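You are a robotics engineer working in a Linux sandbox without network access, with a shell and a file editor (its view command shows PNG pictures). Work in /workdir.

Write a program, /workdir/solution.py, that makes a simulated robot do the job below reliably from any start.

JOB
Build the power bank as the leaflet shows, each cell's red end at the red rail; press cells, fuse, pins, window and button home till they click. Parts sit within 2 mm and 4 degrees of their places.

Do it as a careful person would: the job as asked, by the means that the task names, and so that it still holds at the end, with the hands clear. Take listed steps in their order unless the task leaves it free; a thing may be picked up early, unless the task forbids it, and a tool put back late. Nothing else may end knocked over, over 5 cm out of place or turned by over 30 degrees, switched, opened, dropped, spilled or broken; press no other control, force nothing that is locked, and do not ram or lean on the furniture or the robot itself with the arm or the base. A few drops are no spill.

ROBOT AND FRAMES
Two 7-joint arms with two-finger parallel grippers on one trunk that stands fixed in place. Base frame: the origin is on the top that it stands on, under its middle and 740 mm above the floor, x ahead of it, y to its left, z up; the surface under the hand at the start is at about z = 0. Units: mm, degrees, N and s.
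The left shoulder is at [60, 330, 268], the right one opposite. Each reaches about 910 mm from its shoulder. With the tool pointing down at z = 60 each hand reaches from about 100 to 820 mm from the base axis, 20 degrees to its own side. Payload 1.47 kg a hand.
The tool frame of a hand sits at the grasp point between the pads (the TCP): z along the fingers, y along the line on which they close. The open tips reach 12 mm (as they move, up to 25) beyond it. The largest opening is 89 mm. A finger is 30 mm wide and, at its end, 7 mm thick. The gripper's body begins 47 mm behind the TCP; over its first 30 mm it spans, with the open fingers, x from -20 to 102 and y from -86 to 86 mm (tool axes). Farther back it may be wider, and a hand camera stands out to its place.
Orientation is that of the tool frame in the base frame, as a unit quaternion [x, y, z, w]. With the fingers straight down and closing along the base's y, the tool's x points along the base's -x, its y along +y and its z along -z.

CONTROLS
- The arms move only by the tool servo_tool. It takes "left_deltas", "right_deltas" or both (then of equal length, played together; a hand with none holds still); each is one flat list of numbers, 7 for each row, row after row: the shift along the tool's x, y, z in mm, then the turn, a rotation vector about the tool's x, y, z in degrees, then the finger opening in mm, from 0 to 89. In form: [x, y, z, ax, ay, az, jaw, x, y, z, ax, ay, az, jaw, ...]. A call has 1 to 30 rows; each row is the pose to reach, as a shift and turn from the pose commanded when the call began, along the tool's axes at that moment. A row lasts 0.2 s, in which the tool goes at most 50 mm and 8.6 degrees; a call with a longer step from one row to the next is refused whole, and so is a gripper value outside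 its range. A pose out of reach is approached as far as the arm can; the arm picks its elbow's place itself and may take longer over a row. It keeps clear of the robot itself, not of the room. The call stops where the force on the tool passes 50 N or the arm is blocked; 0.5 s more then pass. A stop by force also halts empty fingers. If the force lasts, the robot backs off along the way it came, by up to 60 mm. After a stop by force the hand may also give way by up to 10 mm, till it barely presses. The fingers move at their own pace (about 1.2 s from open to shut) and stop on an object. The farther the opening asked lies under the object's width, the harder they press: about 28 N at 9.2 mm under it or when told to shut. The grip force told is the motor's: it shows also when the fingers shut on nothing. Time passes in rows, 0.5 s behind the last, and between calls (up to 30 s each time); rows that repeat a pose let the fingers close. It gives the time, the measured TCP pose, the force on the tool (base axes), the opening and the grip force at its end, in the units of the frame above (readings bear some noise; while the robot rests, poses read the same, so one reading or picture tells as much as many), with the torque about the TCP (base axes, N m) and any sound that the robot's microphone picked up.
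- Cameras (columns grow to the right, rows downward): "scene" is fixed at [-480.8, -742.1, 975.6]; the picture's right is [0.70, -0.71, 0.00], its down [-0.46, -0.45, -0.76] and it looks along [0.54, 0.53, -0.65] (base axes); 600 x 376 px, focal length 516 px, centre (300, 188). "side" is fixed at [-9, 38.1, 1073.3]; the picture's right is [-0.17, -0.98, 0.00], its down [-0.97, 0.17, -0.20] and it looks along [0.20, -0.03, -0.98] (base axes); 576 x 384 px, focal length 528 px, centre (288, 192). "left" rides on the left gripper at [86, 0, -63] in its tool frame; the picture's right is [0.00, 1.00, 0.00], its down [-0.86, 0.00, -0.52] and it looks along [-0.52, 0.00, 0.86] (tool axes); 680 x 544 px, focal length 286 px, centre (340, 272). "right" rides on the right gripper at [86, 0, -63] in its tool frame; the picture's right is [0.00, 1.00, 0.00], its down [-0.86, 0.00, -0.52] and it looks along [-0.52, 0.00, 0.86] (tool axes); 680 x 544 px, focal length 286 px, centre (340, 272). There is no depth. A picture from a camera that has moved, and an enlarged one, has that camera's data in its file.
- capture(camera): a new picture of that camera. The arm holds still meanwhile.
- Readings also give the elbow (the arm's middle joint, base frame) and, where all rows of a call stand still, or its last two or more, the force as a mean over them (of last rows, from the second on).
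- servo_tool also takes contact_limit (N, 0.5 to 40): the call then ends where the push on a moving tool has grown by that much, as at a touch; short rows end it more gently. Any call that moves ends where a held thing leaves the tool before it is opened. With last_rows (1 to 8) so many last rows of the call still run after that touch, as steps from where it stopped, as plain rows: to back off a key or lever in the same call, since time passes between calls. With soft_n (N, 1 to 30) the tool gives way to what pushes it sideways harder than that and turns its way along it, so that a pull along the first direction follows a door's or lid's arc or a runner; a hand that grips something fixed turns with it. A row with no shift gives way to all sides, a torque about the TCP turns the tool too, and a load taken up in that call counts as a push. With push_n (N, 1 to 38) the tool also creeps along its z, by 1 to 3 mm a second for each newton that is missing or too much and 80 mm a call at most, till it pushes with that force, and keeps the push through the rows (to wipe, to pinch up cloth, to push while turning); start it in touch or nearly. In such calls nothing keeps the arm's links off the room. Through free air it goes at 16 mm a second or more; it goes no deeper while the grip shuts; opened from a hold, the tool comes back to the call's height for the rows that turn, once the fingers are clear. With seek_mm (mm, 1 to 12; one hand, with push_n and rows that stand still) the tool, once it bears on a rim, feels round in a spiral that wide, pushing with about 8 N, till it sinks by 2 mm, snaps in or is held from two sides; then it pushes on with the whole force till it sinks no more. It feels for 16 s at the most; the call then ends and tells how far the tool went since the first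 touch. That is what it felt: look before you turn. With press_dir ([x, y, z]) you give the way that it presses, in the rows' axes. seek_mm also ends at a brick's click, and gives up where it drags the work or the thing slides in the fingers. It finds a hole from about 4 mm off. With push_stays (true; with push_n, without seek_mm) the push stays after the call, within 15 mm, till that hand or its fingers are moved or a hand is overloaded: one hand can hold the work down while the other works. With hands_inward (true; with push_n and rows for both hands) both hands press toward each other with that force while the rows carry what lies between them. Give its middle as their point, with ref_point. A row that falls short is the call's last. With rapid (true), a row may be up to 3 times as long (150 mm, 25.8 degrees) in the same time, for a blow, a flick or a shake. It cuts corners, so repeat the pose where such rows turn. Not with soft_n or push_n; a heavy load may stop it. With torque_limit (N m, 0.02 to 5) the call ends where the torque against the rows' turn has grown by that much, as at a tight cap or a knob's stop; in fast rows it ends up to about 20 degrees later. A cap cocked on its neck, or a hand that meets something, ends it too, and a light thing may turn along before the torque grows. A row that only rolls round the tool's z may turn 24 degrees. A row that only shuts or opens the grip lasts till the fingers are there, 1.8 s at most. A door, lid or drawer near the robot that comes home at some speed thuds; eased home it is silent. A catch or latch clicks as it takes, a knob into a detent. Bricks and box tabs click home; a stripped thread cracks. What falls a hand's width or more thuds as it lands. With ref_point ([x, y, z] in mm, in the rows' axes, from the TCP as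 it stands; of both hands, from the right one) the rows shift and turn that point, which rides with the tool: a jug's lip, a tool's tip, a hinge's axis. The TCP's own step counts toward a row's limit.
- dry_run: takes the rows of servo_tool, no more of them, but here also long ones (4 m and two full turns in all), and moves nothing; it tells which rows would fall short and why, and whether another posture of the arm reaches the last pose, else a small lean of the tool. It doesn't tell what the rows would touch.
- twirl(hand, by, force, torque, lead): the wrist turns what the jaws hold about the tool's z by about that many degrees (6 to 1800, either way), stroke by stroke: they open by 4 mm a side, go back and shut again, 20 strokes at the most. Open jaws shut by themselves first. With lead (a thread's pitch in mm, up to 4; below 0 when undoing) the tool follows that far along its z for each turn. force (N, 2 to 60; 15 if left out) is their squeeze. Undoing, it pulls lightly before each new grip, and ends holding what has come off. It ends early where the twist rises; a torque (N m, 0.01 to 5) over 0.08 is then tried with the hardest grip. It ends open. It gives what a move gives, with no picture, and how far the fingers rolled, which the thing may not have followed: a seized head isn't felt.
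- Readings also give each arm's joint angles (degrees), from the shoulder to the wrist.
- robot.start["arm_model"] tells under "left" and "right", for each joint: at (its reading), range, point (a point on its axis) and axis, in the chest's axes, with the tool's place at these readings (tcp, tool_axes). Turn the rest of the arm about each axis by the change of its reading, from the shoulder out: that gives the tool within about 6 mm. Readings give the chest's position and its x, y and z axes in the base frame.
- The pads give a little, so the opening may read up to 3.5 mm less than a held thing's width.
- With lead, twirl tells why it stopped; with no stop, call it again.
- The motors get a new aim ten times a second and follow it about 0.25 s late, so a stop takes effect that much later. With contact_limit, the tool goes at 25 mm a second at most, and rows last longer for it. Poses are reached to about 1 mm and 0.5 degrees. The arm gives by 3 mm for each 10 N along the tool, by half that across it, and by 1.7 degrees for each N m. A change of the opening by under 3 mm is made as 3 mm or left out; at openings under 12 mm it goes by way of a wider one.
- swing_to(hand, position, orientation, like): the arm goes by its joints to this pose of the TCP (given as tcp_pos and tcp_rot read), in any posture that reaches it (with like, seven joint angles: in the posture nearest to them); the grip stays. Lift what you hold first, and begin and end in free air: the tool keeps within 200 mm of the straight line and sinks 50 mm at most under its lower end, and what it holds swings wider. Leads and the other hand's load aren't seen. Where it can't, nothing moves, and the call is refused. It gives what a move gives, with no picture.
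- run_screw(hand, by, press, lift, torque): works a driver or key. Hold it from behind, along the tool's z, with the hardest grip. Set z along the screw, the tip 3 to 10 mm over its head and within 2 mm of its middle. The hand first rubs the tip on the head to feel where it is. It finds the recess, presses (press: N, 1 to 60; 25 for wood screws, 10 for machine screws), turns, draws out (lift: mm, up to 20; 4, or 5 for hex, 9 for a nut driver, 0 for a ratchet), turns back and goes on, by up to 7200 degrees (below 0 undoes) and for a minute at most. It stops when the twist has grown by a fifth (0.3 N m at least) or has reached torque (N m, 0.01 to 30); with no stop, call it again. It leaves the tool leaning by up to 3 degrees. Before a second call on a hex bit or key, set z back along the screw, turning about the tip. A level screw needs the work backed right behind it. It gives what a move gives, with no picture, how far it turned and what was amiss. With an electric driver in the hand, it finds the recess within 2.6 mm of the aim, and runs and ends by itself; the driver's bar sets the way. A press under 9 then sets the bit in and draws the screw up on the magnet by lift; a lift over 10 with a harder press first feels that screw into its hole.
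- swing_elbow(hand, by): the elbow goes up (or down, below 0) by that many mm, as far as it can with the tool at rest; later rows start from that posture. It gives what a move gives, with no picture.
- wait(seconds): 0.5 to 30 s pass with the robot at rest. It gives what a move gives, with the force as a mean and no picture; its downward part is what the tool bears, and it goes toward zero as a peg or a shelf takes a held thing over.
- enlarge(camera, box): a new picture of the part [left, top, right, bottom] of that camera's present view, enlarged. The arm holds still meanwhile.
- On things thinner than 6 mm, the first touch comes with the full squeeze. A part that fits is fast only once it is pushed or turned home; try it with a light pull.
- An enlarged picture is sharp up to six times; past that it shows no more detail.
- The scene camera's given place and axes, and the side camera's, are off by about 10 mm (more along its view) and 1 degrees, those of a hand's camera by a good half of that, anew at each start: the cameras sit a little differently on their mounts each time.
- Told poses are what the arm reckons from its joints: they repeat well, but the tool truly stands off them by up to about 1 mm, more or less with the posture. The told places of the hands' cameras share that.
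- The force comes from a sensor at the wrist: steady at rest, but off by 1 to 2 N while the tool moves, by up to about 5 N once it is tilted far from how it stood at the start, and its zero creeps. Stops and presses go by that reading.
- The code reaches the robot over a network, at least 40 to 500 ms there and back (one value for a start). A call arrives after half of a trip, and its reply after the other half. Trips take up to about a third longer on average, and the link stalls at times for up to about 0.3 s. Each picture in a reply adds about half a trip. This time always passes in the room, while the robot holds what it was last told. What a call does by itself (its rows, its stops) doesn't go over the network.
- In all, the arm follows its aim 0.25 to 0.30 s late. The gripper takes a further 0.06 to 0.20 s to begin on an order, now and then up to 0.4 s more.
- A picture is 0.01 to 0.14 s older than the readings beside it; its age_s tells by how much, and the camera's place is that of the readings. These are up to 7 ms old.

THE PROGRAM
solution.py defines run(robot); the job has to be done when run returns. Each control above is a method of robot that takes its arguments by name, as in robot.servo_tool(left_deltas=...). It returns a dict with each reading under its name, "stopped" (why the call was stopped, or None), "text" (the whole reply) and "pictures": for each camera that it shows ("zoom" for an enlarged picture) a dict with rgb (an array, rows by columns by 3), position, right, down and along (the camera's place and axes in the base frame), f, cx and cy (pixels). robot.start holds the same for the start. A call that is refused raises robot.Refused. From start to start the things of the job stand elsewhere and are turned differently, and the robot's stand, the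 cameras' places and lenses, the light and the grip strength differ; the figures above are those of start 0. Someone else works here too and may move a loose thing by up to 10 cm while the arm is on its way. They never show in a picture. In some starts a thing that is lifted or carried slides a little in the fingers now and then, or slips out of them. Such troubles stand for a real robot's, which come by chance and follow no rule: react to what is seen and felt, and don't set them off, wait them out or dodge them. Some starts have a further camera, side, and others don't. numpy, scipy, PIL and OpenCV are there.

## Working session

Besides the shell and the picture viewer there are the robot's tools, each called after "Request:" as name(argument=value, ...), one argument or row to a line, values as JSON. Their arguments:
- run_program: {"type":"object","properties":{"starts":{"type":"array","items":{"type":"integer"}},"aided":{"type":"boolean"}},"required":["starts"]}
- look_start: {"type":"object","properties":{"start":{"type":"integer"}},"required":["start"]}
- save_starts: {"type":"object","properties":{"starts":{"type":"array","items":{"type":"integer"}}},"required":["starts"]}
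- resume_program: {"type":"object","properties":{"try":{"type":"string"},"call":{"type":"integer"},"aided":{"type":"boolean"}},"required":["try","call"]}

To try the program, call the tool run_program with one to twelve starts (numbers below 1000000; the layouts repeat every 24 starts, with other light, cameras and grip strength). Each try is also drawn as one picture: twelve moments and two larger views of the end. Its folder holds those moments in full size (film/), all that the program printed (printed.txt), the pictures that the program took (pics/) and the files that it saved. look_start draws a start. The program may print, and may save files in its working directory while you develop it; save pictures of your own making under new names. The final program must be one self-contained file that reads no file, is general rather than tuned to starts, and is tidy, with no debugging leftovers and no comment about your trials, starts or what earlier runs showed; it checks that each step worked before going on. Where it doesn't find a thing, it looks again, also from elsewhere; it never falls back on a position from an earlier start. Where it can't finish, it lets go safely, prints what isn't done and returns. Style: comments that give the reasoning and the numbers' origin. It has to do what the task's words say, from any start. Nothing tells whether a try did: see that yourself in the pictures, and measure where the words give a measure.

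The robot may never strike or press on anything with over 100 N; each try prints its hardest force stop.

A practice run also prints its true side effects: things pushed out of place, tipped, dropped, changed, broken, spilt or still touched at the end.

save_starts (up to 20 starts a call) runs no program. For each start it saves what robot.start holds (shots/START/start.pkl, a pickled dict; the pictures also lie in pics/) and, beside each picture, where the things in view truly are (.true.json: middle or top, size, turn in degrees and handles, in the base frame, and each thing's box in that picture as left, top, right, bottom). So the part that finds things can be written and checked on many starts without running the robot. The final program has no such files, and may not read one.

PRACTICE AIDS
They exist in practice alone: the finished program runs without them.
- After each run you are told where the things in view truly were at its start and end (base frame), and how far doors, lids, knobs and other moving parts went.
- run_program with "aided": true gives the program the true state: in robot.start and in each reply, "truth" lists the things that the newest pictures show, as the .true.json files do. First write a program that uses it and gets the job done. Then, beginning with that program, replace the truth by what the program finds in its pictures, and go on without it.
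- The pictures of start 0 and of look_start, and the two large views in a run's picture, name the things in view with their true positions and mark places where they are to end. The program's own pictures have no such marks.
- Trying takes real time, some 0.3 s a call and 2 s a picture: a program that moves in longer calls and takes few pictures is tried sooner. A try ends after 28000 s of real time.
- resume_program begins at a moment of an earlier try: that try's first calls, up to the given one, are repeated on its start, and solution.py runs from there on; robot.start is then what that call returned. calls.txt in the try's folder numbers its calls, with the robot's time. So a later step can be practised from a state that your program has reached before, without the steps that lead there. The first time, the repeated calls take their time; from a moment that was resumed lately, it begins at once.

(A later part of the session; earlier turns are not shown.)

View /workdir/runs/049_start113/film.png

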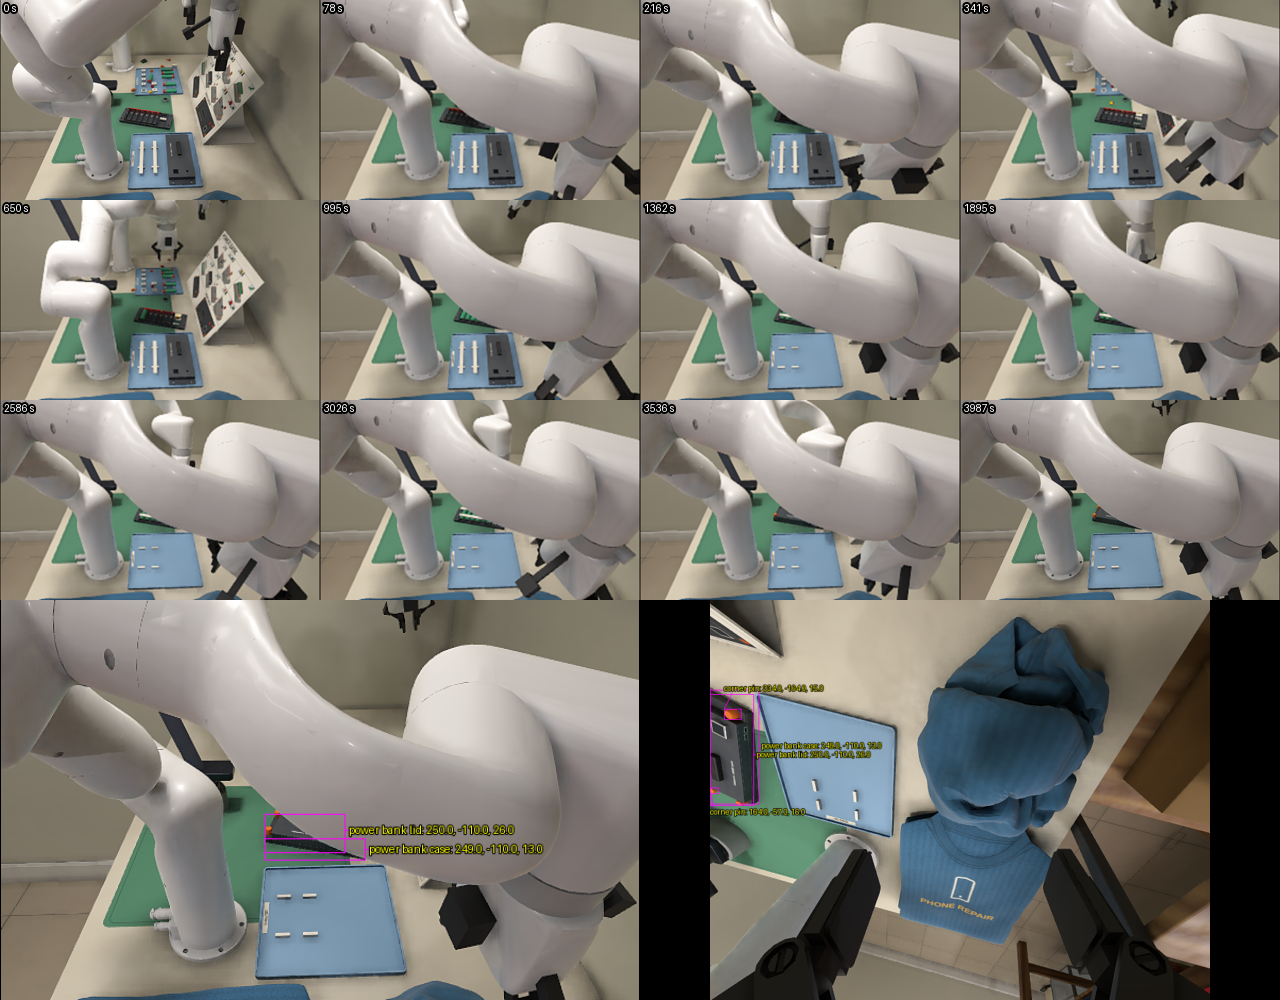

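```bash
cd /workdir && sed -n 2305,2659p solution.py
```

```text
                rest = part.levelled(found.home, apply(found.home, part.points)[:, 2].min())
                options.append((found.costs[0] + self.outlook(part, rest), len(options), shift(z=found.drops[0] - 0.5) @ found.tools[0]))
        tools = [tool for *_, tool in sorted(options)[:4]]
        plumb = [pose(down(yaw)) for yaw in range(0, 360, 90)]      # failing those, it falls the last few mm as it is held
        tools += [shift(*spot + EZ * (2 - hand.lowest(T))) @ T for spot in spots[:2] for T in plumb]
        hand.other.park()
        tool = tools[hand.travel_any([[self.above(hand, tool), tool] for tool in tools])]
        self.approach(hand, tool)
        self.put_downs += 1
        self.let_go(part)

    # ---- into the case

    def above(self, hand, tool):
        """The pose straight over this one in which the hand and its load clear everything on the table."""
        return shift(z=CLUTTER_TOP + 12 - hand.lowest(tool)) @ tool

    def move_case(self):
        """Slide the case the least way to where a hand can come straight down on all its homes. It turns by 24 degrees at
        most, and keeps off the things round it."""
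        case, things = self.case, self.obstacles(self.case)
        self.inspect(case)
        rim = np.vstack([np.linspace(*ends, 50) for ends in box((-104, 104), (-41, 41), (3, 9)).ends])
        goals = [shift(*step) @ case.T @ spin(EZ, angle) for step in lattice(100, 10) for angle in (0, -12, 12, -24, 24)]
        costs = [max(cramped(T) + 20, 0) + 0.1 * distance(T, case.T) + 0.3 * angle_between(T, case.T) for T in goals]
        options = []
        for k in np.argsort(costs)[:250]:
            room = gaps(np.array([apply(between(case.T, goals[k], share), rim) for share in np.linspace(0, 1, 7)]), things, 20).min(axis=0)
            if room.min() > min(room[0], 2) - 0.5 and cramped(goals[k]) < cramped(case.T) - 5:
                options.append((costs[k] + 20 - room[-1], k))
        picks = pickings(case, all_grasps(case), things)
        for _, k in sorted(options)[:6]:
            plans = []
            for hand in self.rig.arms:
                for pick in self.in_reach(hand, picks):
                    ends = goals[k] @ np.linalg.inv(pick.grasps.local)
                    sums = pick.costs + crowding(ends, pick.grasps.width, things)
                    i = sums.argmin()
                    cost = sums[i] + self.efforts(hand, [[pick.tools[i], ends[i]]], jaw=89)[0]
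                    plans += [Plan(cost, hand, pick.grasps.width, pick.grasps.local[i], pick.tools[i], ends[i])] * bool(np.isfinite(cost))
            if plans:
                self.take(case, sorted(plans, key=lambda plan: plan.cost))
                hand, end = case.hand, goals[k] @ inv(case.local)
                try:
                    hand.servo([shift(z=1.5) @ T for T in hand.steps(hand.aim, end, 5)], contact_limit=15)
                    self.approach(hand, shift(z=-1.5) @ hand.aim)
                finally:
                    self.let_go(case)
                return self.inspect(case)

    def sight_case(self, pic, near=False):
        """Set the case's pose right by this picture. It is light, and every push shifts it by some mm. A near picture
        shows too little of it to tell more than a fine shift."""
        case, known = self.case, self.known(self.case)
        if near:
            merit, T = case.judge(case.T, [pic], stiffness((0.6, 0.6, 0.3), 0.05), known)
        else:
            poses = [case.T @ spin(EZ, a) for a in (0, -2, 2)]
            starts = case.T, match(case.solids, poses, [pic], lattice(9, 1.5), 1.5, known)[0][1]
            merit, T = max((case.judge(T, [pic], stiffness((3, 3, 0.8), (0.15, 0.15, 2)), known) for T in starts), key=lambda f: f[0])
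        if merit < (0.3 if near else SURE):
            raise Failed('the case is not where it was')
        case.put(T)

    def bear_down(self, hand, goal, force):
        """Lower the hand to the goal, or till a part clicks or pushes back with that force, and ease off there.
        The arm gives sideways under a load, so each step takes back how far it has slid and yields to the drag. At 3 mm
        for 10 N, a step of 1.5 mm adds 5 N."""
        clicks, idle = self.rig.clicks, hand.read('force')
        self.approach(hand, goal, step=2.5)
        for _ in range(24 if force else 0):
            push, missing = hand.read('force') - idle, (goal - hand.T)[:3, 3]
            if self.rig.clicks > clicks or push[2] > force or missing[2] > -0.7:
                break
            dx, dy, _ = 0.7 * missing + 0.1 * push
            hand.servo([shift(dx, dy, -1.5) @ hand.aim], bearing=True)
        deepest = hand.T
        for _ in range(5):
            push = hand.read('force') - idle
            if push[2] < 3:
                break
            hand.servo([shift(*push * (0.15, 0.15, 0.4)) @ hand.aim], bearing=True)        # the arm's own give
        hand.aim = hand.T
        return deepest

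    def install(self, part, seat, drop):
        """Carry the part over its home, look at both in one picture, and set it in. If it stops on a rim, it is lifted, looked
        at again and tried a little aside."""
        hand, fitting = part.hand, FITTINGS[part.name]

        def tool(height):
            return self.case.T @ shift(z=height) @ seat @ inv(part.local)

        hand.other.park()
        high = self.above(hand, tool(0))
        # The lid would hide the case, so it waits beside it for the first picture.
        aside = self.case.T[:3, 1] * 95 * np.sign(self.case.T[:3, 1] @ (1, hand.chain.side, 0)) * (part.name == 'lid')
        hand.travel_any([[shift(*side * aside) @ high, high, tool(drop)] for side in ((1, -1, 0.5, -0.5) if aside.any() else (0,))])
        pic = hand.picture(around(np.vstack([apply(t.T, t.points) for t in (self.case, part)]), 8))
        self.check_hold(part, pic)
        self.sight_case(pic)
        hand.line(self.above(hand, tool(0)))
        clicks = self.rig.clicks
        for nudge in NUDGES:
            if not self.approach(hand, tool(fitting.entry + 6)):
                raise Failed(f'the {part.name} met something over the case')
            pic = hand.picture(around(apply(part.T, part.points), 22))
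            self.check_hold(part, pic)
            if part.name != 'lid':
                self.sight_case(pic, near=True)
            aside = shift(*self.case.T[:3, :2] @ nudge)
            hand.line(aside @ tool(fitting.entry + 2.5))
            deepest = self.bear_down(hand, aside @ tool(drop if drop else -1), fitting.force)
            over = (inv(self.case.T) @ deepest @ part.local - seat)[:3, 3]
            if self.rig.clicks > clicks or over[2] < max(drop + 1.2, fitting.sunk):
                break
            hand.line(shift(z=fitting.entry + 5 - over[2]) @ hand.aim)
        else:
            raise Failed(f'the {part.name} does not go in')
        self.let_go(part)
        part.clicked = self.rig.clicks > clicks
        self.finish(part, seat, hand)

    def press(self, part, seat, hand):
        """Press the part with the shut finger tips, which stand side by side along the case. Returns the hand that did.
        Push fits take 30 N at most, so one that bears 32 at the height of its home has clicked before, as in a fall."""
        x, y, z = seat[:3, 3]
        outward = 2 * np.sign(x) * (part.name == 'pin')             # the lid's side is higher than the pin
        top = (x + outward, y, z + FITTINGS[part.name].top + tip_reach(0))
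        runs = [run_to(self.case.T @ pose(down(yaw), top)) for yaw in (90, -90)]
        efforts = np.array([self.efforts(h, runs, jaw=0) for h in (hand, hand.other)]) + [[0], [20]]
        hand, (high, tool) = (hand, hand.other)[efforts.argmin() // 2], runs[efforts.argmin() % 2]
        hand.other.park()
        hand.set_jaw(0)
        hand.travel([high, tool])
        hand.line(shift(z=FITTINGS[part.name].entry + 5) @ tool)
        clicks = self.rig.clicks
        deepest = self.bear_down(hand, shift(z=-2.5) @ tool, 32)
        part.clicked = self.rig.clicks > clicks or abs(deepest[2, 3] - tool[2, 3]) < 1
        hand.line(shift(z=8) @ hand.aim, step=8)
        hand.rise()
        return hand

    def at_home(self, part, seat, pics, height=0.0):
        """How well the pictures show the part at its seat, or up to that high over it."""
        known = self.known(part)
        starts = [self.case.T @ shift(z=z) @ seat for z in np.arange(0, height + 1, 2)]
        merit, T = max((part.judge(T, pics, stiffness(0.5, 1.5), known, (1.5, 1, 0.6, 0.5)) for T in starts), key=lambda f: f[0])
        return merit

    def confirm(self, part, seat, pics, height=0.0):
        """See that the part is at its seat: in these pictures or, if they leave a doubt, in new ones from two sides."""
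        if self.at_home(part, seat, pics, height) < GOOD:
            if self.at_home(part, seat, self.close_ups(part.place, part.radius + 20), height) < GOOD - 0.1:
                raise Failed(f'the {part.name} is not at its place')

    def review(self, part, seat, hand, height=0.0):
        """Look from where the hand is whether a part that was let go is at its seat."""
        part.put(self.case.T @ seat)
        hand.open_wide()
        pic = hand.picture(around(apply(self.case.T, self.case.points), 8))
        if part.name != 'lid':                                      # it hides the case
            self.sight_case(pic)
        self.confirm(part, seat, [pic], height)

    def finish(self, part, seat, hand):
        """See that the part sits right, and press it till it clicks if it is of that kind."""
        fitting = FITTINGS[part.name]
        for _ in range(3):
            if part.clicked or not fitting.top:
                break
            self.review(part, seat, hand, fitting.sunk)
            hand = self.press(part, seat, hand)
        if fitting.top and not part.clicked:
            raise Failed(f'the {part.name} does not click')
        self.review(part, seat, hand)
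        self.seat(part, seat)

    def seat_under(self, part):
        """The free home that a part has fallen into, so that at most it needs pressing; or None. One that is only laid in
        must be within 1.7 mm, which is safely inside the job's 2; pressing centres the others."""
        fitting, points = FITTINGS[part.name], apply(inv(self.case.T) @ part.T, part.points)
        aside, above = (2.8, fitting.entry - 0.7) if fitting.top else (1.7, 1.7)
        for seat in [home @ spin(EZ, angle) for home in self.homes(part) for angle in range(0, 360, part.period or 4)]:
            off = points - apply(seat, part.points)
            if np.linalg.norm(off[:, :2], axis=1).max() < aside and off[:, 2].max() < above and part is not self.lid:
                return seat
        return None

    def seat(self, part, seat):
        """Count the part as a piece of the case or, with no seat, as a loose thing again."""
        if seat is None:
            part.put(self.case.T @ self.seats.pop(part))
            self.things.append(part)
        else:
            self.seats[part] = seat
            self.things.remove(part)
        self.case.solids = CASE + [s.placed(T, 1.0 if p.name == 'lid' else 0.3) for p, T in self.seats.items() for s in p.solids]

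    def audit(self):
        """Before the lid hides them: see that the parts that only lie in the case are still at their places."""
        pics = self.close_ups(self.case.place, 90)
        self.sight_case(pics[-1])
        for part, seat in list(self.seats.items()):
            if not FITTINGS[part.name].top:
                self.seat(part, None)
                self.confirm(part, seat, pics)
                self.seat(part, seat)

    # ---- the whole job

    def proceed(self, part):
        """With the part in a hand: set it in, or else hand it over, or else put it down to take it anew."""
        hand, held = part.hand, Grasps(self.width, part.local[None], np.zeros(1))
        ends = sorted(self.endings(part, [held], [hand])[hand], key=lambda end: end.costs[0])[:3]
        takings = sorted(self.takings(part, hand, held), key=lambda taking: taking[1].min())[:2]
        options = [(end.costs[0], self.install, (end.home, end.drops[0])) for end in ends]
        options += [(costs.min(), self.hand_over, (grasps.width, grasps.local[costs.argmin()])) for grasps, costs in takings]
        options.append((PUT_DOWN * (1 + self.put_downs), self.put_down, ()))
        for cost, step, arguments in sorted(options, key=lambda option: option[0]):
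            if np.isfinite(cost) and part.hand is hand:
                with contextlib.suppress(NoWay):
                    return step(part, *arguments)
        raise Failed(f'there is no way on with the {part.name}')

    def missing(self):
        """The names of the parts that aren't in yet, in their order."""
        names = list(ORDER)
        for part in self.seats:
            names.remove(part.name)
        return names

    def fetch(self, part):
        """Take the part up, by a rough grasp if no true one gets at it, or else drag it into the open."""
        for self.drop in np.add(FITTINGS[part.name].drop, (0, 7)):  # one that jumped out may have its neighbours in the way
            self.homeward = self.endings(part, all_grasps(part), self.rig.arms)
            if any(self.homeward.values()):
                break
        else:
            raise NoWay(f'no hand can bring the {part.name} home')
        detour = PUT_DOWN * (1 + self.put_downs)
        plans = self.plans(part, all_grasps(part), detour)
        if not plans or plans[0].cost > 2 * PUT_DOWN or part.misses > 1:
            plans = sorted(plans + self.plans(part, rough_grasps(part, self.random), detour), key=lambda plan: plan.cost)
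        part.misses += 1
        best = plans[0].cost if plans and part.misses % 4 else np.inf                      # after three misses grasps won't do
        awkward = best > detour + 80 + 0.5 * capsized(part, part.T[2, :3])                 # dragging doesn't right a part
        if awkward and (options := self.draggings(part)) and options[0][0] + 8 * (part.misses - 1) < best:
            self.drag(part, options)
        else:
            self.pick(part, plans)
            part.tries = -1                                         # once it is in the open, it keeps its turn

    def advance(self):
        """Do the next thing that brings a part nearer to its home."""
        if self.case.local is None:
            raise Failed('the case is not to be seen')
        for part in self.things:
            if part.hand:
                return self.proceed(part)
        name = self.missing()[0]
        if cramped(self.case.T) > 0 and distance(self.case.T, self.tried_case) > 20:
            self.tried_case = self.case.T
            self.move_case()
        seen = [thing for thing in self.things if thing.name == name and thing.local is not None]
        if not seen:
            raise Failed(f'no {name} is to be seen')
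        if name == 'lid' and not self.covered():
            self.audit()
        part = min(seen, key=lambda thing: (not self.over_case(thing.place), thing.tries))     # what fell on the case is in the way
        part.tries += 1
        self.inspect(part)
        seat = self.seat_under(part)
        if seat is not None and (part.clicked or part.misses % 3 < 2):
            part.misses += 1
            hand = min(self.rig.arms, key=lambda hand: hand.parked)
            return self.finish(part, seat, hand if part.clicked or not FITTINGS[part.name].top else self.press(part, seat, hand))
        self.fetch(part)

    def recover(self, slipped, failures):
        """Empty the hands, lift them clear and find out anew where things are. What fell is first sought where it fell."""
        for part in self.things:
            if part.hand and part.hand.load:
                self.put_down(part)
            elif part.hand:
                hand = part.hand
                part.lose()
                hand.set_jaw(opening(self.width))
        for hand in self.rig.arms:
            hand.rise()
        name = self.missing()[0]
        lost = [part for part in self.things if part.name == name and part.local is None and part.last is not None]
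        if slipped and self.case.local is not None and all([self.hunt(part, part.last) for part in lost]):
            return
        self.survey(min(20 * failures, 50), name)
        for part in lost:
            places = [part.last + self.random.normal(0, min(12 * failures, 50), 3)]
            places += [apply(self.case.T, (x, 0, 0)) for x in (-55, 55) if failures and self.case.local is not None]
            for place in places:
                if part.local is None:
                    self.hunt(part, place)

    def fit_next(self):
        """Bring one more part to its home. That takes two steps if all goes well; it is given up after 70, or after ten
        failures. Slips come by chance, and don't count as such."""
        self.put_downs, failures, trouble, count = 0, 0, None, len(self.seats)
        for _ in range(70):
            try:
                if trouble:
                    self.recover(isinstance(trouble, Slipped), max(failures - 1, 0))
                trouble = None
                self.advance()
            except (Failed, ValueError) as failure:                 # the latter: a fit or a choice had nothing to go on
                trouble, failures = failure, failures + (not isinstance(failure, Slipped))
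                if failures > 10:
                    raise
                print(f'Looking again, as {failure}.')
            if len(self.seats) > count:
                return
        raise Failed('there is no headway')

    def build(self):
        """Do the whole job, or raise Failed."""
        self.calibrate()
        self.survey()
        while names := self.missing():
            self.fit_next()
            print(f'Fitted: {names[0]}; {len(self.missing())} to go.')

    def lower(self, part):
        """Lower a held part straight down till it or the hand touches something, and let go."""
        self.approach(part.hand, shift(z=-apply(part.T, part.points)[:, 2].min()) @ part.hand.aim)
        self.let_go(part)

    def leave(self):
        """Lay down what is still held, at a free spot if there is a way, and take both hands away from the work."""
        for part in self.things:
            for lay_down in (self.put_down, self.put_down, self.lower):
                if part.hand and part.hand.load:
                    with contextlib.suppress(Failed, ValueError):
                        lay_down(part)
        for hand in self.rig.arms:
            with contextlib.suppress(Failed, ValueError):
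                hand.park()


def run(robot):
    """Build the power bank. Whatever stops the work, the hands let go and leave, and what is left undone is told."""
    job = Job(robot)
    try:
        job.build()
    except Exception as failure:
        print(f"Not finished, as {failure}. Not fitted: {', '.join(job.missing())}.")
    job.leave()
```

```bash
cd /workdir && cat dev/mo.py; ls runs/049_start113/pics | sed -n 1,6p; cat runs/049_start113/pics/738_zoom.json; grep -n enlarge runs/049_start113/calls.txt | awk '$2>1150' | awk '{printf "%s:%s ", $1,$2}' | head -c 6000
```

```text
# mo.py run pattern [cols] : montage of kept pictures
import sys,glob,cv2,numpy as np
fs=[f for p in sys.argv[2].split(',') for f in sorted(glob.glob(f'/workdir/runs/{sys.argv[1]}/p*{p}*.png'))]
cols=int(sys.argv[3]) if len(sys.argv)>3 else 4
w=1360//cols; h=w*4//5; W=np.zeros((-(-len(fs)//cols)*h,cols*w,3),np.uint8)
for k,f in enumerate(fs):
    im=cv2.resize(cv2.imread(f),(w,h),interpolation=cv2.INTER_AREA); cv2.putText(im,f.split('/')[-1][1:-4],(3,12),0,.45,(0,255,255),1); W[k//cols*h:k//cols*h+h,k%cols*w:k%cols*w+w]=im
cv2.imwrite('/tmp/a.png',W)
000_left.json
000_left.png
000_right.json
000_right.png
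000_scene.json
000_scene.png
{"position": [337.2, -160.3, 217.5], "right": [-0.5022, -0.8648, 0.0007], "down": [-0.7403, 0.4303, 0.5164], "along": [-0.4469, 0.2588, -0.8563], "f": 807.4, "cx": 307.6, "cy": 403.1, "age_s": 0.048}728:728:1150.2 738:738:1159.6 747:747:1168.0 755:755:1175.8 763:763:1183.2 772:772:1191.5 789:789:1225.9 790:790:1226.2 791:791:1226.5 792:792:1226.7 799:799:1237.3 800:800:1237.5 801:801:1237.8 802:802:1238.0 805:805:1242.2 806:806:1242.5 807:807:1242.8 808:808:1243.0 811:811:1250.7 812:812:1250.9 813:813:1251.2 814:814:1251.5 816:816:1256.1 818:818:1261.0 823:823:1293.5 841:841:1327.8 843:843:1331.6 848:848:1342.8 865:865:1372.2 867:867:1375.9 871:871:1404.8 884:884:1426.4 886:886:1430.1 890:890:1459.8 903:903:1481.8 905:905:1485.4 909:909:1511.8 922:922:1532.1 924:924:1535.7 928:928:1561.1 941:941:1581.5 943:943:1585.3 947:947:1610.5 960:960:1631.2 962:962:1634.8 966:966:1659.0 979:979:1679.3 981:981:1682.9 985:985:1706.5 998:998:1727.2 1000:1000:1730.8 1004:1004:1754.3 1017:1017:1774.8 1019:1019:1778.4 1023:1023:1802.4 1036:1036:1822.6 1038:1038:1826.2 1042:1042:1850.8 1055:1055:1871.2 1057:1057:1874.8 1061:1061:1899.5 1074:1074:1919.7 1076:1076:1923.3 1080:1080:1948.3 1093:1093:1969.3 1095:1095:1972.9 1099:1099:1998.7 1112:1112:2019.1 1114:1114:2022.7 1118:1118:2046.3 1131:1131:2067.0 1133:1133:2070.5 1137:1137:2093.8 1150:1150:2113.9 1152:1152:2117.5 1156:1156:2140.7 1169:1169:2161.0 1171:1171:2164.6 1175:1175:2188.4 1188:1188:2209.7 1190:1190:2213.2 1194:1194:2235.9 1207:1207:2257.1 1209:1209:2260.6 1213:1213:2283.0 1226:1226:2303.8 1228:1228:2307.4 1232:1232:2332.1 1245:1245:2353.2 1247:1247:2356.7 1254:1254:2385.2 1255:1255:2385.4 1256:1256:2385.7 1257:1257:2385.9 1263:1263:2396.6 1264:1264:2396.8 1265:1265:2397.1 1266:1266:2397.3 1270:1270:2406.3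 1271:1271:2406.6 1272:1272:2406.9 1273:1273:2407.1 1275:1275:2409.2 1276:1276:2409.5 1277:1277:2410.0 1278:1278:2410.2 1280:1280:2418.6 1282:1282:2421.4 1289:1289:2444.7 1302:1302:2465.2 1304:1304:2468.8 1308:1308:2492.6 1321:1321:2513.3 1323:1323:2516.9 1327:1327:2540.2 1340:1340:2560.6 1342:1342:2564.2 1346:1346:2587.1 1359:1359:2607.7 1361:1361:2611.2 1365:1365:2635.3 1378:1378:2656.1 1380:1380:2659.6 1384:1384:2683.8 1397:1397:2704.7 1399:1399:2708.3 1403:1403:2731.2 1416:1416:2751.7 1418:1418:2755.3 1422:1422:2783.5 1430:1430:2798.2 1433:1433:2803.0 1443:1443:2812.5 1451:1451:2820.0 1459:1459:2827.4 1467:1467:2834.9 1475:1475:2842.4 1484:1484:2850.7 1492:1492:2858.1 1512:1512:2892.4 1513:1513:2892.7 1514:1514:2893.0 1515:1515:2893.2 1523:1523:2904.3 1524:1524:2904.6 1525:1525:2904.8 1526:1526:2905.1 1529:1529:2913.0 1530:1530:2913.2 1531:1531:2913.5 1532:1532:2913.7 1536:1536:2919.6 1537:1537:2919.8 1538:1538:2920.1 1539:1539:2920.4 1542:1542:2924.4 1544:1544:2929.2 1549:1549:2957.0 1562:1562:2977.2 1564:1564:2980.8 1568:1568:3008.0 1581:1581:3028.5 1583:1583:3032.0 1587:1587:3058.5 1600:1600:3079.8 1602:1602:3083.3 1606:1606:3109.8 1619:1619:3131.2 1621:1621:3134.8 1625:1625:3163.5 1640:1640:3191.2 1642:1642:3194.0 1644:1644:3196.1 1646:1646:3199.6 1650:1650:3209.0 1651:1651:3209.4 1652:1652:3209.6 1653:1653:3209.9 1656:1656:3216.8 1657:1657:3217.1 1658:1658:3217.3 1659:1659:3217.5 1662:1662:3225.7 1663:1663:3226.0 1664:1664:3226.2 1665:1665:3226.5 1668:1668:3233.4 1669:1669:3233.7 1670:1670:3234.0 1671:1671:3234.2 1674:1674:3238.4 1676:1676:3241.4 1680:1680:3252.1 1688:1688:3261.9 1691:1691:3266.2 1697:1697:3272.8 1699:1699:3275.6 1701:1701:3278.5 1703:1703:3281.2 1705:1705:3284.7 1709:1709:3310.1 1718:1718:3320.4 1721:1721:3325.2 1730:1730:3335.8 1733:1733:3341.1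 1736:1736:3346.9 1744:1744:3371.6 1754:1754:3387.1 1758:1758:3392.6 1760:1760:3394.0 1772:1772:3411.2 1775:1775:3415.2 1789:1789:3429.5 1803:1803:3447.8 1808:1808:3452.9 1813:1813:3460.2 1818:1818:3477.6 1827:1827:3491.9 1830:1830:3497.7 1832:1832:3499.1 1843:1843:3517.8 1846:1846:3521.6 1861:1861:3536.5 1878:1878:3558.0 1883:1883:3564.7 1886:1886:3567.8 1891:1891:3583.5 1904:1904:3613.4 1906:1906:3616.2 1910:1910:3626.7 1921:1921:3643.6 1925:1925:3650.8 1927:1927:3652.1 1935:1935:3665.7 1938:1938:3669.4 1951:1951:3682.7 1965:1965:3701.4 1971:1971:3710.1 1974:1974:3712.8 1978:1978:3719.9 1987:1987:3735.8 1990:1990:3741.5 1992:1992:3742.8 2002:2002:3756.2 2005:2005:3759.9 2018:2018:3773.4 2032:2032:3791.8 2040:2040:3803.3 2042:2042:3806.1 2048:2048:3815.7 2056:2056:3827.5 2059:2059:3831.3 2075:2075:3847.5 2077:2077:3852.9 2080:2080:3857.9 2085:2085:3873.9 2099:2099:3904.2 2101:2101:3907.8 2105:2105:3917.7 2116:2116:3934.6 2120:2120:3940.2 2122:2122:3941.6 2130:2130:3955.1 2133:2133:3958.6 2139:2139:3965.6 2151:2151:3982.0 
```

```bash
cd /workdir && cat > dev/zm.py <<'EOF'
# zm.py folder n,n,n [cols] : montage of a final try's pictures
import sys,glob,cv2,numpy as np
fs=[f'/workdir/runs/{sys.argv[1]}/pics/{int(n):03d}_zoom.png' for n in sys.argv[2].split(',')]
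cols=int(sys.argv[3]) if len(sys.argv)>3 else 4
w=1500//cols; h=w*4//5; W=np.zeros((-(-len(fs)//cols)*h,cols*w,3),np.uint8)
for k,f in enumerate(fs):
    im=cv2.resize(cv2.imread(f),(w,h),interpolation=cv2.INTER_AREA); im=np.clip(255*(im/255.)**0.75,0,255).astype(np.uint8)
    cv2.putText(im,f.split('/')[-1][:-9],(3,16),0,.55,(0,255,255),2); W[k//cols*h:k//cols*h+h,k%cols*w:k%cols*w+w]=im
cv2.imwrite('/tmp/a.png',W)
EOF
python3 dev/zm.py 049_start113 728,738,747,755,763,772,816,818,823,841,843,848,865,867,871,884 4; sed -n 690,900p runs/049_start113/calls.txt | awk '{printf "%s:%s:%s ", $1,$2,substr($4,1,3)}'; sed -n 1951,2304p solution.py
```

```text
690:1098.3:enl 691:1101.0:ser 692:1101.1:enl 693:1105.0:swi 694:1106.8:ser 695:1112.7:ser 696:1113.8:ser 697:1114.0:enl 698:1115.5:ser 699:1117.5:ser 700:1119.0:ser 701:1120.3:ser 702:1121.6:ser 703:1122.9:ser 704:1124.0:ser 705:1125.7:swi 706:1127.8:swi 707:1128.9:ser 708:1129.1:enl 709:1131.2:ser 710:1133.7:ser 711:1133.9:enl 712:1135.1:ser 713:1136.9:ser 714:1137.7:ser 715:1138.6:ser 716:1139.5:ser 717:1140.4:ser 718:1141.2:ser 719:1141.5:enl 720:1142.8:ser 721:1144.4:ser 722:1145.2:ser 723:1146.1:ser 724:1147.0:ser 725:1147.9:ser 726:1148.9:ser 727:1149.8:ser 728:1150.2:enl 729:1151.5:ser 730:1153.2:ser 731:1154.1:ser 732:1155.0:ser 733:1155.8:ser 734:1156.7:ser 735:1157.6:ser 736:1158.5:ser 737:1159.4:ser 738:1159.6:enl 739:1160.8:ser 740:1162.5:ser 741:1163.4:ser 742:1164.3:ser 743:1165.2:ser 744:1166.0:ser 745:1166.9:ser 746:1167.8:ser 747:1168.0:enl 748:1169.3:ser 749:1171.1:ser 750:1171.9:ser 751:1172.8:ser 752:1173.7:ser 753:1174.7:ser 754:1175.6:ser 755:1175.8:enl 756:1177.0:ser 757:1178.7:ser 758:1179.5:ser 759:1180.4:ser 760:1181.3:ser 761:1182.2:ser 762:1183.1:ser 763:1183.2:enl 764:1184.5:ser 765:1186.0:ser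 766:1186.9:ser 767:1187.8:ser 768:1188.7:ser 769:1189.6:ser 770:1190.4:ser 771:1191.3:ser 772:1191.5:enl 773:1192.8:ser 774:1194.4:ser 775:1195.3:ser 776:1196.2:ser 777:1197.0:ser 778:1197.9:ser 779:1198.8:ser 780:1202.1:ser 781:1207.9:ser 782:1211.1:ser 783:1212.2:ser 784:1213.1:ser 785:1215.6:swi 786:1217.4:swi 787:1219.6:swi 788:1225.7:ser 789:1225.9:enl 790:1226.2:enl 791:1226.5:enl 792:1226.7:enl 793:1228.7:swi 794:1230.6:ser 795:1232.9:swi 796:1234.5:swi 797:1236.2:swi 798:1237.1:ser 799:1237.3:enl 800:1237.5:enl 801:1237.8:enl 802:1238.0:enl 803:1241.2:swi 804:1242.0:ser 805:1242.2:enl 806:1242.5:enl 807:1242.8:enl 808:1243.0:enl 809:1249.6:swi 810:1250.5:ser 811:1250.7:enl 812:1250.9:enl 813:1251.2:enl 814:1251.5:enl 815:1256.0:ser 816:1256.1:enl 817:1260.9:ser 818:1261.0:enl 819:1285.7:ser 820:1291.2:swi 821:1292.1:ser 822:1293.4:ser 823:1293.5:enl 824:1295.1:ser 825:1296.9:ser 826:1298.2:ser 827:1299.4:ser 828:1300.7:ser 829:1302.0:ser 830:1305.6:ser 831:1311.2:swi 832:1313.2:swi 833:1314.0:ser 834:1317.6:ser 835:1318.7:ser 836:1319.8:ser 837:1321.2:swi 838:1323.1:swi 839:1324.7:swi 840:1327.6:ser 841:1327.8:enl 842:1331.4:ser 843:1331.6:enl 844:1334.9:swi 845:1335.8:ser 846:1341.3:ser 847:1342.6:ser 848:1342.8:enl 849:1344.3:ser 850:1346.0:ser 851:1347.5:ser 852:1348.8:ser 853:1350.1:ser 854:1351.4:ser 855:1354.8:ser 856:1358.0:swi 857:1361.9:swi 858:1362.0:dry 859:1363.3:ser 860:1366.3:ser 861:1367.4:ser 862:1368.3:ser 863:1370.2:ser 864:1372.0:ser 865:1372.2:enl 866:1375.7:ser 867:1375.9:enl 868:1400.6:ser 869:1403.1:ser 870:1404.6:ser 871:1404.8:enl 872:1406.3:ser 873:1408.1:ser 874:1409.4:ser 875:1410.7:ser 876:1411.9:ser 877:1413.2:ser 878:1416.4:ser 879:1419.4:ser 880:1420.9:ser 881:1421.8:ser 882:1423.7:ser 883:1426.2:ser 884:1426.4:enl 885:1429.8:ser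 886:1430.1:enl 887:1455.0:ser 888:1458.3:ser 889:1459.6:ser 890:1459.8:enl 891:1461.3:ser 892:1463.1:ser 893:1464.4:ser 894:1465.7:ser 895:1466.9:ser 896:1468.2:ser 897:1470.9:ser 898:1474.7:ser 899:1476.3:ser 900:1477.9:ser class Job(Bench):
    """Builds the power bank."""

    def __init__(self, robot):
        super().__init__(robot)
        self.seats = {}                                             # the parts that are in, and their poses in the case
        self.tried_case = np.eye(4)                                 # where the case was at the last attempt to move it
        self.width = 0.0                                            # of the grip on the part that is held
        self.homeward = {}                                          # for each hand, its ways to set in the part that is next
        self.drop = 0.0                                             # how far over its home this part may be let go
        self.lay = UP                                               # the side that it had up when it was taken
        self.put_downs = 0                                          # how often it has been put down

    # ---- planning

    def obstacles(self, part):
        """All that the fingers must keep clear of. A thing that was seen a mm too low is still no lower than the table."""
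        things = [(thing.solids, shift(z=max(0, -apply(thing.T, thing.points)[:, 2].min())) @ thing.T)
                  for thing in self.things if thing.local is not None and thing is not part]
        return things + ARM_FEET + WALL + [(LEAFLET, self.leaflet)]

    def walls(self, part):
        """What stands in the way of a part that lies down: the obstacles without the trays' floors."""
        return [(solids[solids in (PARTS_TRAY, LID_TRAY):], T) for solids, T in self.obstacles(part)]

    def efforts(self, hand, runs, **how):
        """How hard it is for the hand to go through each of these runs of poses; inf where it can't."""
        best = np.full(len(runs), np.inf)
        for first in range(0, len(runs), 40):
            cost, run, _ = hand.postures(runs[first:first + 40], tries=12, **{'other': np.array(PARKED[hand.other.name]), **how})
            np.minimum.at(best, first + run, 0.1 * cost)
        return best

    def in_reach(self, hand, ways):
        """The ways that this hand can go, with its effort added to their costs."""
        found = []
        for width in {w.grasps.width for w in ways}:
            these = sorted((w for w in ways if w.grasps.width == width), key=lambda w: w.costs.min())[:120]
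            tools, picking = [w.tools[w.costs.argmin()] for w in these], these[0].home is None
            runs = [run_to(T) if picking else [shift(z=50) @ T, T] for T in tools]
            efforts = self.efforts(hand, runs, jaw=opening(width))
            found += [w._replace(costs=w.costs + effort) for w, effort in zip(these, efforts) if np.isfinite(effort)]
        return found

    def homes(self, part):
        """The homes that are still free for such a part."""
        taken = [seat for other, seat in self.seats.items() if other.name == part.name]
        return [home for home in FITTINGS[part.name].homes if all(distance(home, seat) > 1 for seat in taken)]

    def endings(self, part, choice, hands):
        """For each of these hands, the ways to set the part into the case by these grasps. Any corner will do for a
        pin; cells and pads go in one beside the other."""
        homes = self.homes(part)[:4 if part.name == 'pin' else 1]
        ways = placings(part, choice, self.case.T, homes, self.drop, self.known(part) + ARM_FEET)
        return {hand: self.in_reach(hand, ways) for hand in hands}

    def takings(self, part, giver, grasps):
        """The grasps by which the other hand can take the part over from these and set it in, with each pair's cost."""
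        return [(end.grasps, HAND_OVER + end.costs + end.grasps.costs + sharing(grasps, end.grasps))
                for end in self.homeward[giver.other] if gives(part, grasps) and upright(end.grasps)]

    def plans(self, part, choice, detour):
        """The plans for taking up the part where it lies by these grasps, the best first. detour: the cost of putting it
        down again; for that, a capsized part is best taken from as near its top as can be."""
        useful = [grasps for grasps in choice if np.isfinite(detour) or gives(part, grasps)
                  or any(end.grasps is grasps for ends in self.homeward.values() for end in ends)]
        picks, plans = pickings(part, useful, self.obstacles(part)), []
        for hand in self.rig.arms:
            for pick in self.in_reach(hand, picks):
                grasps = pick.grasps
                onward = [(detour + 0.5 * capsized(part, -grasps.local[0, 2, :3]), None)]
                onward += [(end.costs, end) for end in self.homeward[hand] if end.grasps is grasps]
                onward += [(costs.min(axis=1), None) for _, costs in self.takings(part, hand, grasps)]
                costs, end = min(((pick.costs + costs, end) for costs, end in onward), key=lambda option: option[0].min())
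                k = costs.argmin()
                if np.isfinite(costs[k]):
                    luck = self.random.uniform(0, 8 * part.misses)  # after a miss another grasp should get its turn
                    plans.append(Plan(costs[k] + luck, hand, grasps.width, grasps.local[k], pick.tools[k],
                                      end and end.tools[k], grasps.rough))
        return sorted(plans, key=lambda plan: plan.cost)

    def outlook(self, part, T, detour=np.inf):
        """What it would cost to bring the part home if it lay at T."""
        before = part.hand, part.local
        part.put(T)
        plans = self.plans(part, all_grasps(part), detour)
        part.hand, part.local = before
        return plans[0].cost if plans else 3 * PUT_DOWN + 0.5 * capsized(part, T[2, :3])

    def set_out(self, part, plans):
        """Bring a hand over the part by the best plan that there is a way for. A posture from which the part can be
        carried home in a straight line comes first: that is low and gentle, and a swing is neither."""
        options = []
        for plan in plans[:10]:
            run = run_to(plan.tool)
            options.append((plan.cost + 4, plan, run))
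            if plan.end is not None:
                run = run + [between(run[0], shift(z=50) @ plan.end, share) for share in np.linspace(0, 1, 8)]
                if np.isfinite(self.efforts(plan.hand, [run], jaw=opening(plan.width))[0]):
                    options.append((plan.cost, plan, run))
        options.sort(key=lambda option: option[0])
        for _, plan, run in options[:8]:
            with contextlib.suppress(NoWay):
                plan.hand.other.park()
                plan.hand.rise()
                plan.hand.set_jaw(opening(plan.width))
                plan.hand.travel(run)
                return plan
        raise NoWay(f'no hand can get at the {part.name}')

    # ---- taking and letting go

    def close_on(self, part, hand, width, local, rough=False):
        """Shut the hand on the part, which it then holds about as planned: the pads centre it and square it up. A cell pad
        is soft, and only squeezed by 3 mm."""
        truly = inv(hand.T) @ part.T
        hand.set_jaw(max(width - 3, 0) if part.name == 'pad' else 0)
        if not (3.5 < hand.gap < width + 1.2 if rough else holds(hand, width)):
            hand.set_jaw(opening(width))
            raise Failed(f'the {hand.name} hand missed the {part.name}')
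        off = apply(truly, part.middle * (0, 0, 1)) - apply(local, part.middle * (0, 0, 1))
        part.hand, part.local, self.width = hand, shift(off[0], 0, off[2]) @ local, width
        hand.load = spheres_round(part)

    def let_go(self, part):
        """Open the hand just enough to free the part, and lift it clear."""
        hand = part.hand
        part.put(part.T)
        hand.load = []
        hand.set_jaw(opening(self.width))
        hand.rise()

    def approach(self, hand, T, short=1.5, step=8.0):
        """Go to T, ready to stop at a touch; whether it got to within so many mm. 5 N is safely over the force's noise."""
        hand.line(T, step=step, contact_limit=5)
        return distance(hand.T, T) < short

    def hover(self, part, hand):
        """Place the part once more from the posture in which the hand will meet it: the arm's errors differ with that."""
        pic, known = hand.picture(around(apply(part.T, part.points), 8)), self.known(part)
        prior = stiffness((0.8, 0.8, 0.4), np.array((0.5, 0.5, 1.5)) / (1 + part.radius / 50))
        merit, T = part.judge(part.T, [pic], prior, known, (2.5, 1.5, 0.8, 0.5))
        if merit < SURE:
            raise Failed(f'the {part.name} is not under the hand')
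        part.put(T)

    def take(self, part, plans):
        """Close a hand on a lying part by one of these plans; whether it has a true grasp rather than a rough one."""
        _, hand, width, local, tool, end, rough = self.set_out(part, plans)
        part.put(tool @ local)                                      # a round part is turned about its axis to suit the grasp
        hand.open_wide([opening(width) + PEEK])
        self.hover(part, hand)
        # A grasp that isn't the last may be as deep as the fingers get, which counts for much on a thin part.
        (high, tool), deeper = run_to(part.T @ inv(local)), 1.2 if end is None else 0
        hand.line(high @ shift(z=3), jaw=opening(width))
        if not (self.approach(hand, tool @ shift(z=-9)) and self.approach(hand, tool @ shift(z=deeper), 1.5 + deeper, step=3)):
            hand.line(high)
            raise Failed(f'the fingers met something at the {part.name}')
        self.close_on(part, hand, width, local, rough)
        return not rough

    def pick(self, part, plans):
        """Take a part up. It is put down again at once if its pose in the fingers is unsure, and so is a lid that lay on
        the case: what is under it has to be looked at."""
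        ready = not (part is self.lid and self.covered())
        ready &= self.take(part, plans)
        self.lay, hand = part.T[2, :3], part.hand
        hand.lift(15, step=6)
        hand.rise()
        part.misses = 0
        if not ready:
            self.put_down(part)

    def strokes(self, part, rests, tools, costs, steps):
        """From these poses of the shut hand on or behind a part: for every third of the steps, the cheapest way to take it
        that far, as (which step, cost, hand, tool poses)."""
        things, costs, tightest = self.obstacles(part), costs + 10 * (1 + tools[:, 2, 2]), np.zeros(len(costs))
        for k, step in enumerate(steps):
            move, ok = step + 3 * unit(steps[-1]) * (k and not rests), np.isfinite(costs + tightest)
            if not ok.any():
                return
            tightest[ok] = np.maximum(tightest[ok], crowding(shift(*move - rests * EZ) @ tools[ok], 0, things))
            sums = costs + tightest
            best = [i for i in np.argsort(sums)[:25] if np.isfinite(sums[i])]
            if best and k in range(3, len(steps), 3):
                runs = [[*run_to(tools[i]), shift(*move) @ tools[i]] for i in best]
                for hand in self.rig.arms:
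                    totals = sums[best] + self.efforts(hand, runs, jaw=0)
                    if np.isfinite(totals.min()):
                        yield k, totals.min(), hand, runs[totals.argmin()]

    def draggings(self, part):
        """The ways to move a part along the table with the shut fingers, from behind or resting on it, as
        (cost, hand, whether they rest on it, tool poses), best first. It should end in the open, and never go toward an
        arm's foot or the side wall beside it: the corner between those, beyond y = 385, is out of all reach. A drag is 36 mm
        at most, as the part may slip aside and has to be looked at again."""
        things, walls, skin, options = self.obstacles(part), self.walls(part), apply(part.T, part.skin), []
        on_top, foot = pressings(part, things, self.random), FEET[int(part.place[1] < 0)]
        by_foot = np.linalg.norm(part.place - foot) < 140
        for angle in range(0, 360, 30):
            steps = np.arange(0, 37, 4)[:, None] * turn(EZ, angle)[:, 0]
            if by_foot and (unit(steps[1]) @ unit(part.place - foot) < -0.2 or steps[-1, 1] > max(385 - part.place[1], 1)):
                continue
            room = gaps(skin + steps[:, None] + 0.7 * EZ, walls, 25)
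            steps = steps[np.logical_and.accumulate((room > np.minimum(room[:, :1], 0.5) - 0.8).all(axis=0))]
            if len(steps) <= 3:
                continue
            found = [(rests, *stroke) for rests, starts in ((True, on_top), (False, pushings(part, angle, things, self.random)))
                     for stroke in self.strokes(part, rests, *starts, steps)]
            for k in {stroke[1] for stroke in found}:
                T = shift(*steps[k]) @ part.T
                after = self.outlook(part, T, PUT_DOWN) + 25 - room[:, k].min() + 2 * max(125 - np.linalg.norm(foot - T[:3, 3]), 0)
                after += 0.1 * k - 0.3 * steps[k] @ unit((300, 100, 0) - part.place) + self.random.uniform(0, 5 * part.misses)
                options += [(cost + after, hand, rests, run) for rests, end, cost, hand, run in found if end == k]
        return sorted(options, key=lambda option: option[0])

    def drag(self, part, options):
        """Move a part that no grasp gets at into the open."""
        for _, hand, rests, run in options[:8]:
            with contextlib.suppress(NoWay):
                hand.other.park()
                hand.rise()
                hand.set_jaw(0)
                hand.travel(run)
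                break
        else:
            raise NoWay(f'no hand can get at the {part.name}')
        (_, tool, end), before = run, part.place
        hand.open_wide([35, 20])
        self.hover(part, hand)
        hand.set_jaw(0)
        tool, move = shift(*part.place - before) @ tool, (end - tool)[:3, 3]
        hand.line(run_to(tool)[0] @ shift(z=3))
        if rests:
            self.approach(hand, shift(z=4) @ tool)
            reached = self.bear_down(hand, shift(z=-3) @ tool, 0)[2, 3] < tool[2, 3] + 3
        else:
            reached = self.approach(hand, tool @ shift(z=-9)) and self.approach(hand, tool, 6, step=3)
        if not reached:
            raise Failed(f'the fingers met something at the {part.name}')
        hand.line(shift(*move - 1.2 * rests * EZ) @ hand.aim, step=2, contact_limit=7)       # 1.2 mm of give press with 4 N
        part.put(shift(*(hand.T - tool)[:2, 3]) @ part.T)
        if not rests:
            hand.line(shift(*-4 * unit(move)) @ hand.aim)
        hand.lift(10, step=5)

    def check_hold(self, part, pic):
        """Set right where the part is in the fingers. It may have slid along the pads or turned between them; one picture
        can't place it well after that, so it counts as slipped if a pose farther off is clearly better."""
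        hand, tool = part.hand, part.hand.T
        if not holds(hand, self.width):
            raise Slipped(f'the {part.name} has turned in the fingers')

        def judged(T, mm, degrees):
            return part.judge(T, [pic], stiffness((mm, 0.1, mm), (0.4, degrees, 0.4), tool), (), (1.5, 1, 0.6, 0.5))

        merit, T = judged(part.T, 1.5 if part.name in ('pin', 'button') else 0.4, 1)       # a round head tells its distance well
        pivot = tool @ shift(z=tip_reach(self.width) - 5)
        poses = [pivot @ spin(EY, a) @ inv(pivot) @ part.T for a in np.linspace(-1, 1, 13) * min(30, 900 / part.radius)]
        slides = lattice(10, 1) @ tool[:3, [0, 2, 1]].T
        other, slid = max((judged(T, 1.5, 4) for _, T in match(part.solids, poses, [pic], slides, 0.8)[:4]), key=lambda f: f[0])
        if other > merit + 0.3:
            part.put(slid, hand)
            hand.load = spheres_round(part)
            raise Slipped(f'the {part.name} has slid in the fingers')
        if part.stains(T, [pic], ()) > 0.25:
            raise Failed(f'the {part.name} is held the wrong way round')
        part.put(T, hand)

    # ---- from hand to hand

    def meetings(self, part):
        """Poses of the part in the air, midway between the arms, at which its holder and the other hand could both have it."""
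        side, ahead = part.hand.chain.side, part.local[2, :3]                              # ahead: the giver's z on the part
        half = np.degrees(np.arccos(np.clip(-ahead[2], -1, 1))) / 2
        across, middle = unit(ahead + EZ), unit(ahead - EZ) if half < 80 else EX
        pair = np.column_stack([np.cross(across, middle), across, middle])
        pitches = (0, -20, 20) if half < 80 else range(0, 360, 45)
        return [pose(turn(EZ, yaw) @ turn(EY, pitch) @ np.diag([side, -side, -1]) @ pair.T, (x, y, z))
                for x, y, z in ((300, 0, 110), (330, 0, 190)) for yaw in (0, -25, 25) for pitch in pitches]

    def hand_over(self, part, width, local):
        """Pass the part to the other hand, which takes it by this grasp."""
        giver, taker = part.hand, part.hand.other
        taker.park()
        taker.set_jaw(opening(width) + PEEK)
        poses = self.meetings(part)
        efforts = self.efforts(giver, [[T @ inv(part.local)] for T in poses], floor=CLUTTER_TOP)
        runs = [[T @ inv(local) @ shift(z=-back) for back in (60, 0)] for T in poses]
        efforts += self.efforts(taker, runs, floor=CLUTTER_TOP, other=False)
        if np.isinf(efforts.min()):
            raise NoWay('the hands cannot meet')
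        giver.travel([poses[efforts.argmin()] @ inv(part.local)])
        self.check_hold(part, giver.picture(around(apply(part.T, part.points), 12)))
        taker.travel([part.T @ inv(local) @ shift(z=-back) for back in (60, 25, 0)], near=True)
        # The giver's fingers are large and well known: they show the taker's camera how the two arms' reckonings differ.
        # That holds across its view; along it, their size in the picture tells less than the arms do.
        tips = [s.placed(inv(part.local)) for s in fingers(round(giver.gap, 1))]
        T, pics = part.T, []
        for back in (60, 22):
            taker.line(T @ inv(local) @ shift(z=-back))
            pics.append(taker.picture(around(apply(T, part.points), 22)))
            pics[-1].screens.pop()
            if len(pics) == 1:
                T = match(part.solids + tips, [T], pics, lattice(8, 1.6) @ pics[0].T[:3, :3].T, 1.5)[0][1]
            view = frame(pics[-1].T[:3, 0], part.place - pics[-1].eye)
            T, share = fit(part.solids + tips, T, pics, stiffness((1.5, 1.5, 0.03), 0.5, view), middle=part.T)
        seen, share = fit(part.solids, T, pics, stiffness((0.5, 0.5, 0.8), 1, view), (1.2, 0.8, 0.5), [(tips, T)])
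        if share < 0.25:
            taker.line(taker.aim @ shift(z=-50))
            raise Failed(f'the {part.name} is not seen in the other hand')
        taker.set_jaw(opening(width))
        before = part.local, self.width
        try:
            if not self.approach(taker, seen @ inv(local), 2, step=5):
                raise Failed('the hands met too early')
            part.put(seen)
            self.close_on(part, taker, width, local)
        except Failed:
            part.hand, (part.local, self.width) = giver, before
            taker.line(taker.aim @ shift(z=-60))
            raise
        giver.load = []
        giver.set_jaw(before[1] + 16)
        giver.line(giver.aim @ shift(z=-70))

    def clearings(self, part):
        """The three spots, on the table or in a tray, that have the most room round them and are handy for both arms."""
        spots = lattice(400, 10) + (290, 0, 0)
        spots = spots[np.abs(spots[:, 0] - 290) < 95]
        spots[:, 2] = [self.level_at(spot) for spot in spots]
        room = gaps(spots[:, None] + EZ, self.walls(part), part.radius + 35).min(axis=0)
        merit, found = room - 0.06 * np.linalg.norm(spots - (300, 0, 0), axis=1), []
        for _ in range(3):
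            found.append(spots[merit.argmax()])
            merit[np.linalg.norm(spots - found[-1], axis=1) < 70] = -np.inf
        return found

    def put_down(self, part):
        """Lay a held part down so that it can be taken anew by a better grasp. One that was upside down goes on a flank first."""
        hand, things, walls = part.hand, self.obstacles(part), self.walls(part)
        held, ways = Grasps(self.width, part.local[None], np.zeros(1)), []
        spots, ups = self.clearings(part), RESTS.get(part.name, [UP] if self.lay[2] > -0.5 else FLANKS)
        for spot in spots:
            for up, yaw in [(up, yaw) for up in (*ups, self.lay) for yaw in range(0, 360, 30)]:
                T = pose(turn(EZ, yaw) @ resting(up)) @ shift(*-part.middle)
                T = shift(*spot - EZ * apply(T, part.points)[:, 2].min()) @ T
                room = gaps(apply(T, part.skin)[None] + EZ, walls, 10).min()
                if room > 2 and (found := settings(held, np.eye(4), T, 12, things, 55)):
                    askew = angle_between(T, part.levelled(T, 0)) + capsized(part, up)
                    ways.append(found._replace(costs=found.costs + 10 - room + askew / 3))
        options = []
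        for found in sorted(self.in_reach(hand, ways), key=lambda w: w.costs[0] + self.random.uniform(0, 6))[:30]:
            if len(options) < 8 or min(options)[0] > found.costs[0] + PUT_DOWN:[ WARN:0@0.036] global loadsave.cpp:275 findDecoder imread_('/workdir/runs/049_start113/pics/747_zoom.png'): can't open/read file: check file path/integrity
Traceback (most recent call last):
  File "/workdir/dev/zm.py", line 7, in <module>
    im=cv2.resize(cv2.imread(f),(w,h),interpolation=cv2.INTER_AREA); im=np.clip(255*(im/255.)**0.75,0,255).astype(np.uint8)
cv2.error: OpenCV(4.12.0) /io/opencv/modules/imgproc/src/resize.cpp:4208: error: (-215:Assertion failed) !ssize.empty() in function 'resize'
```

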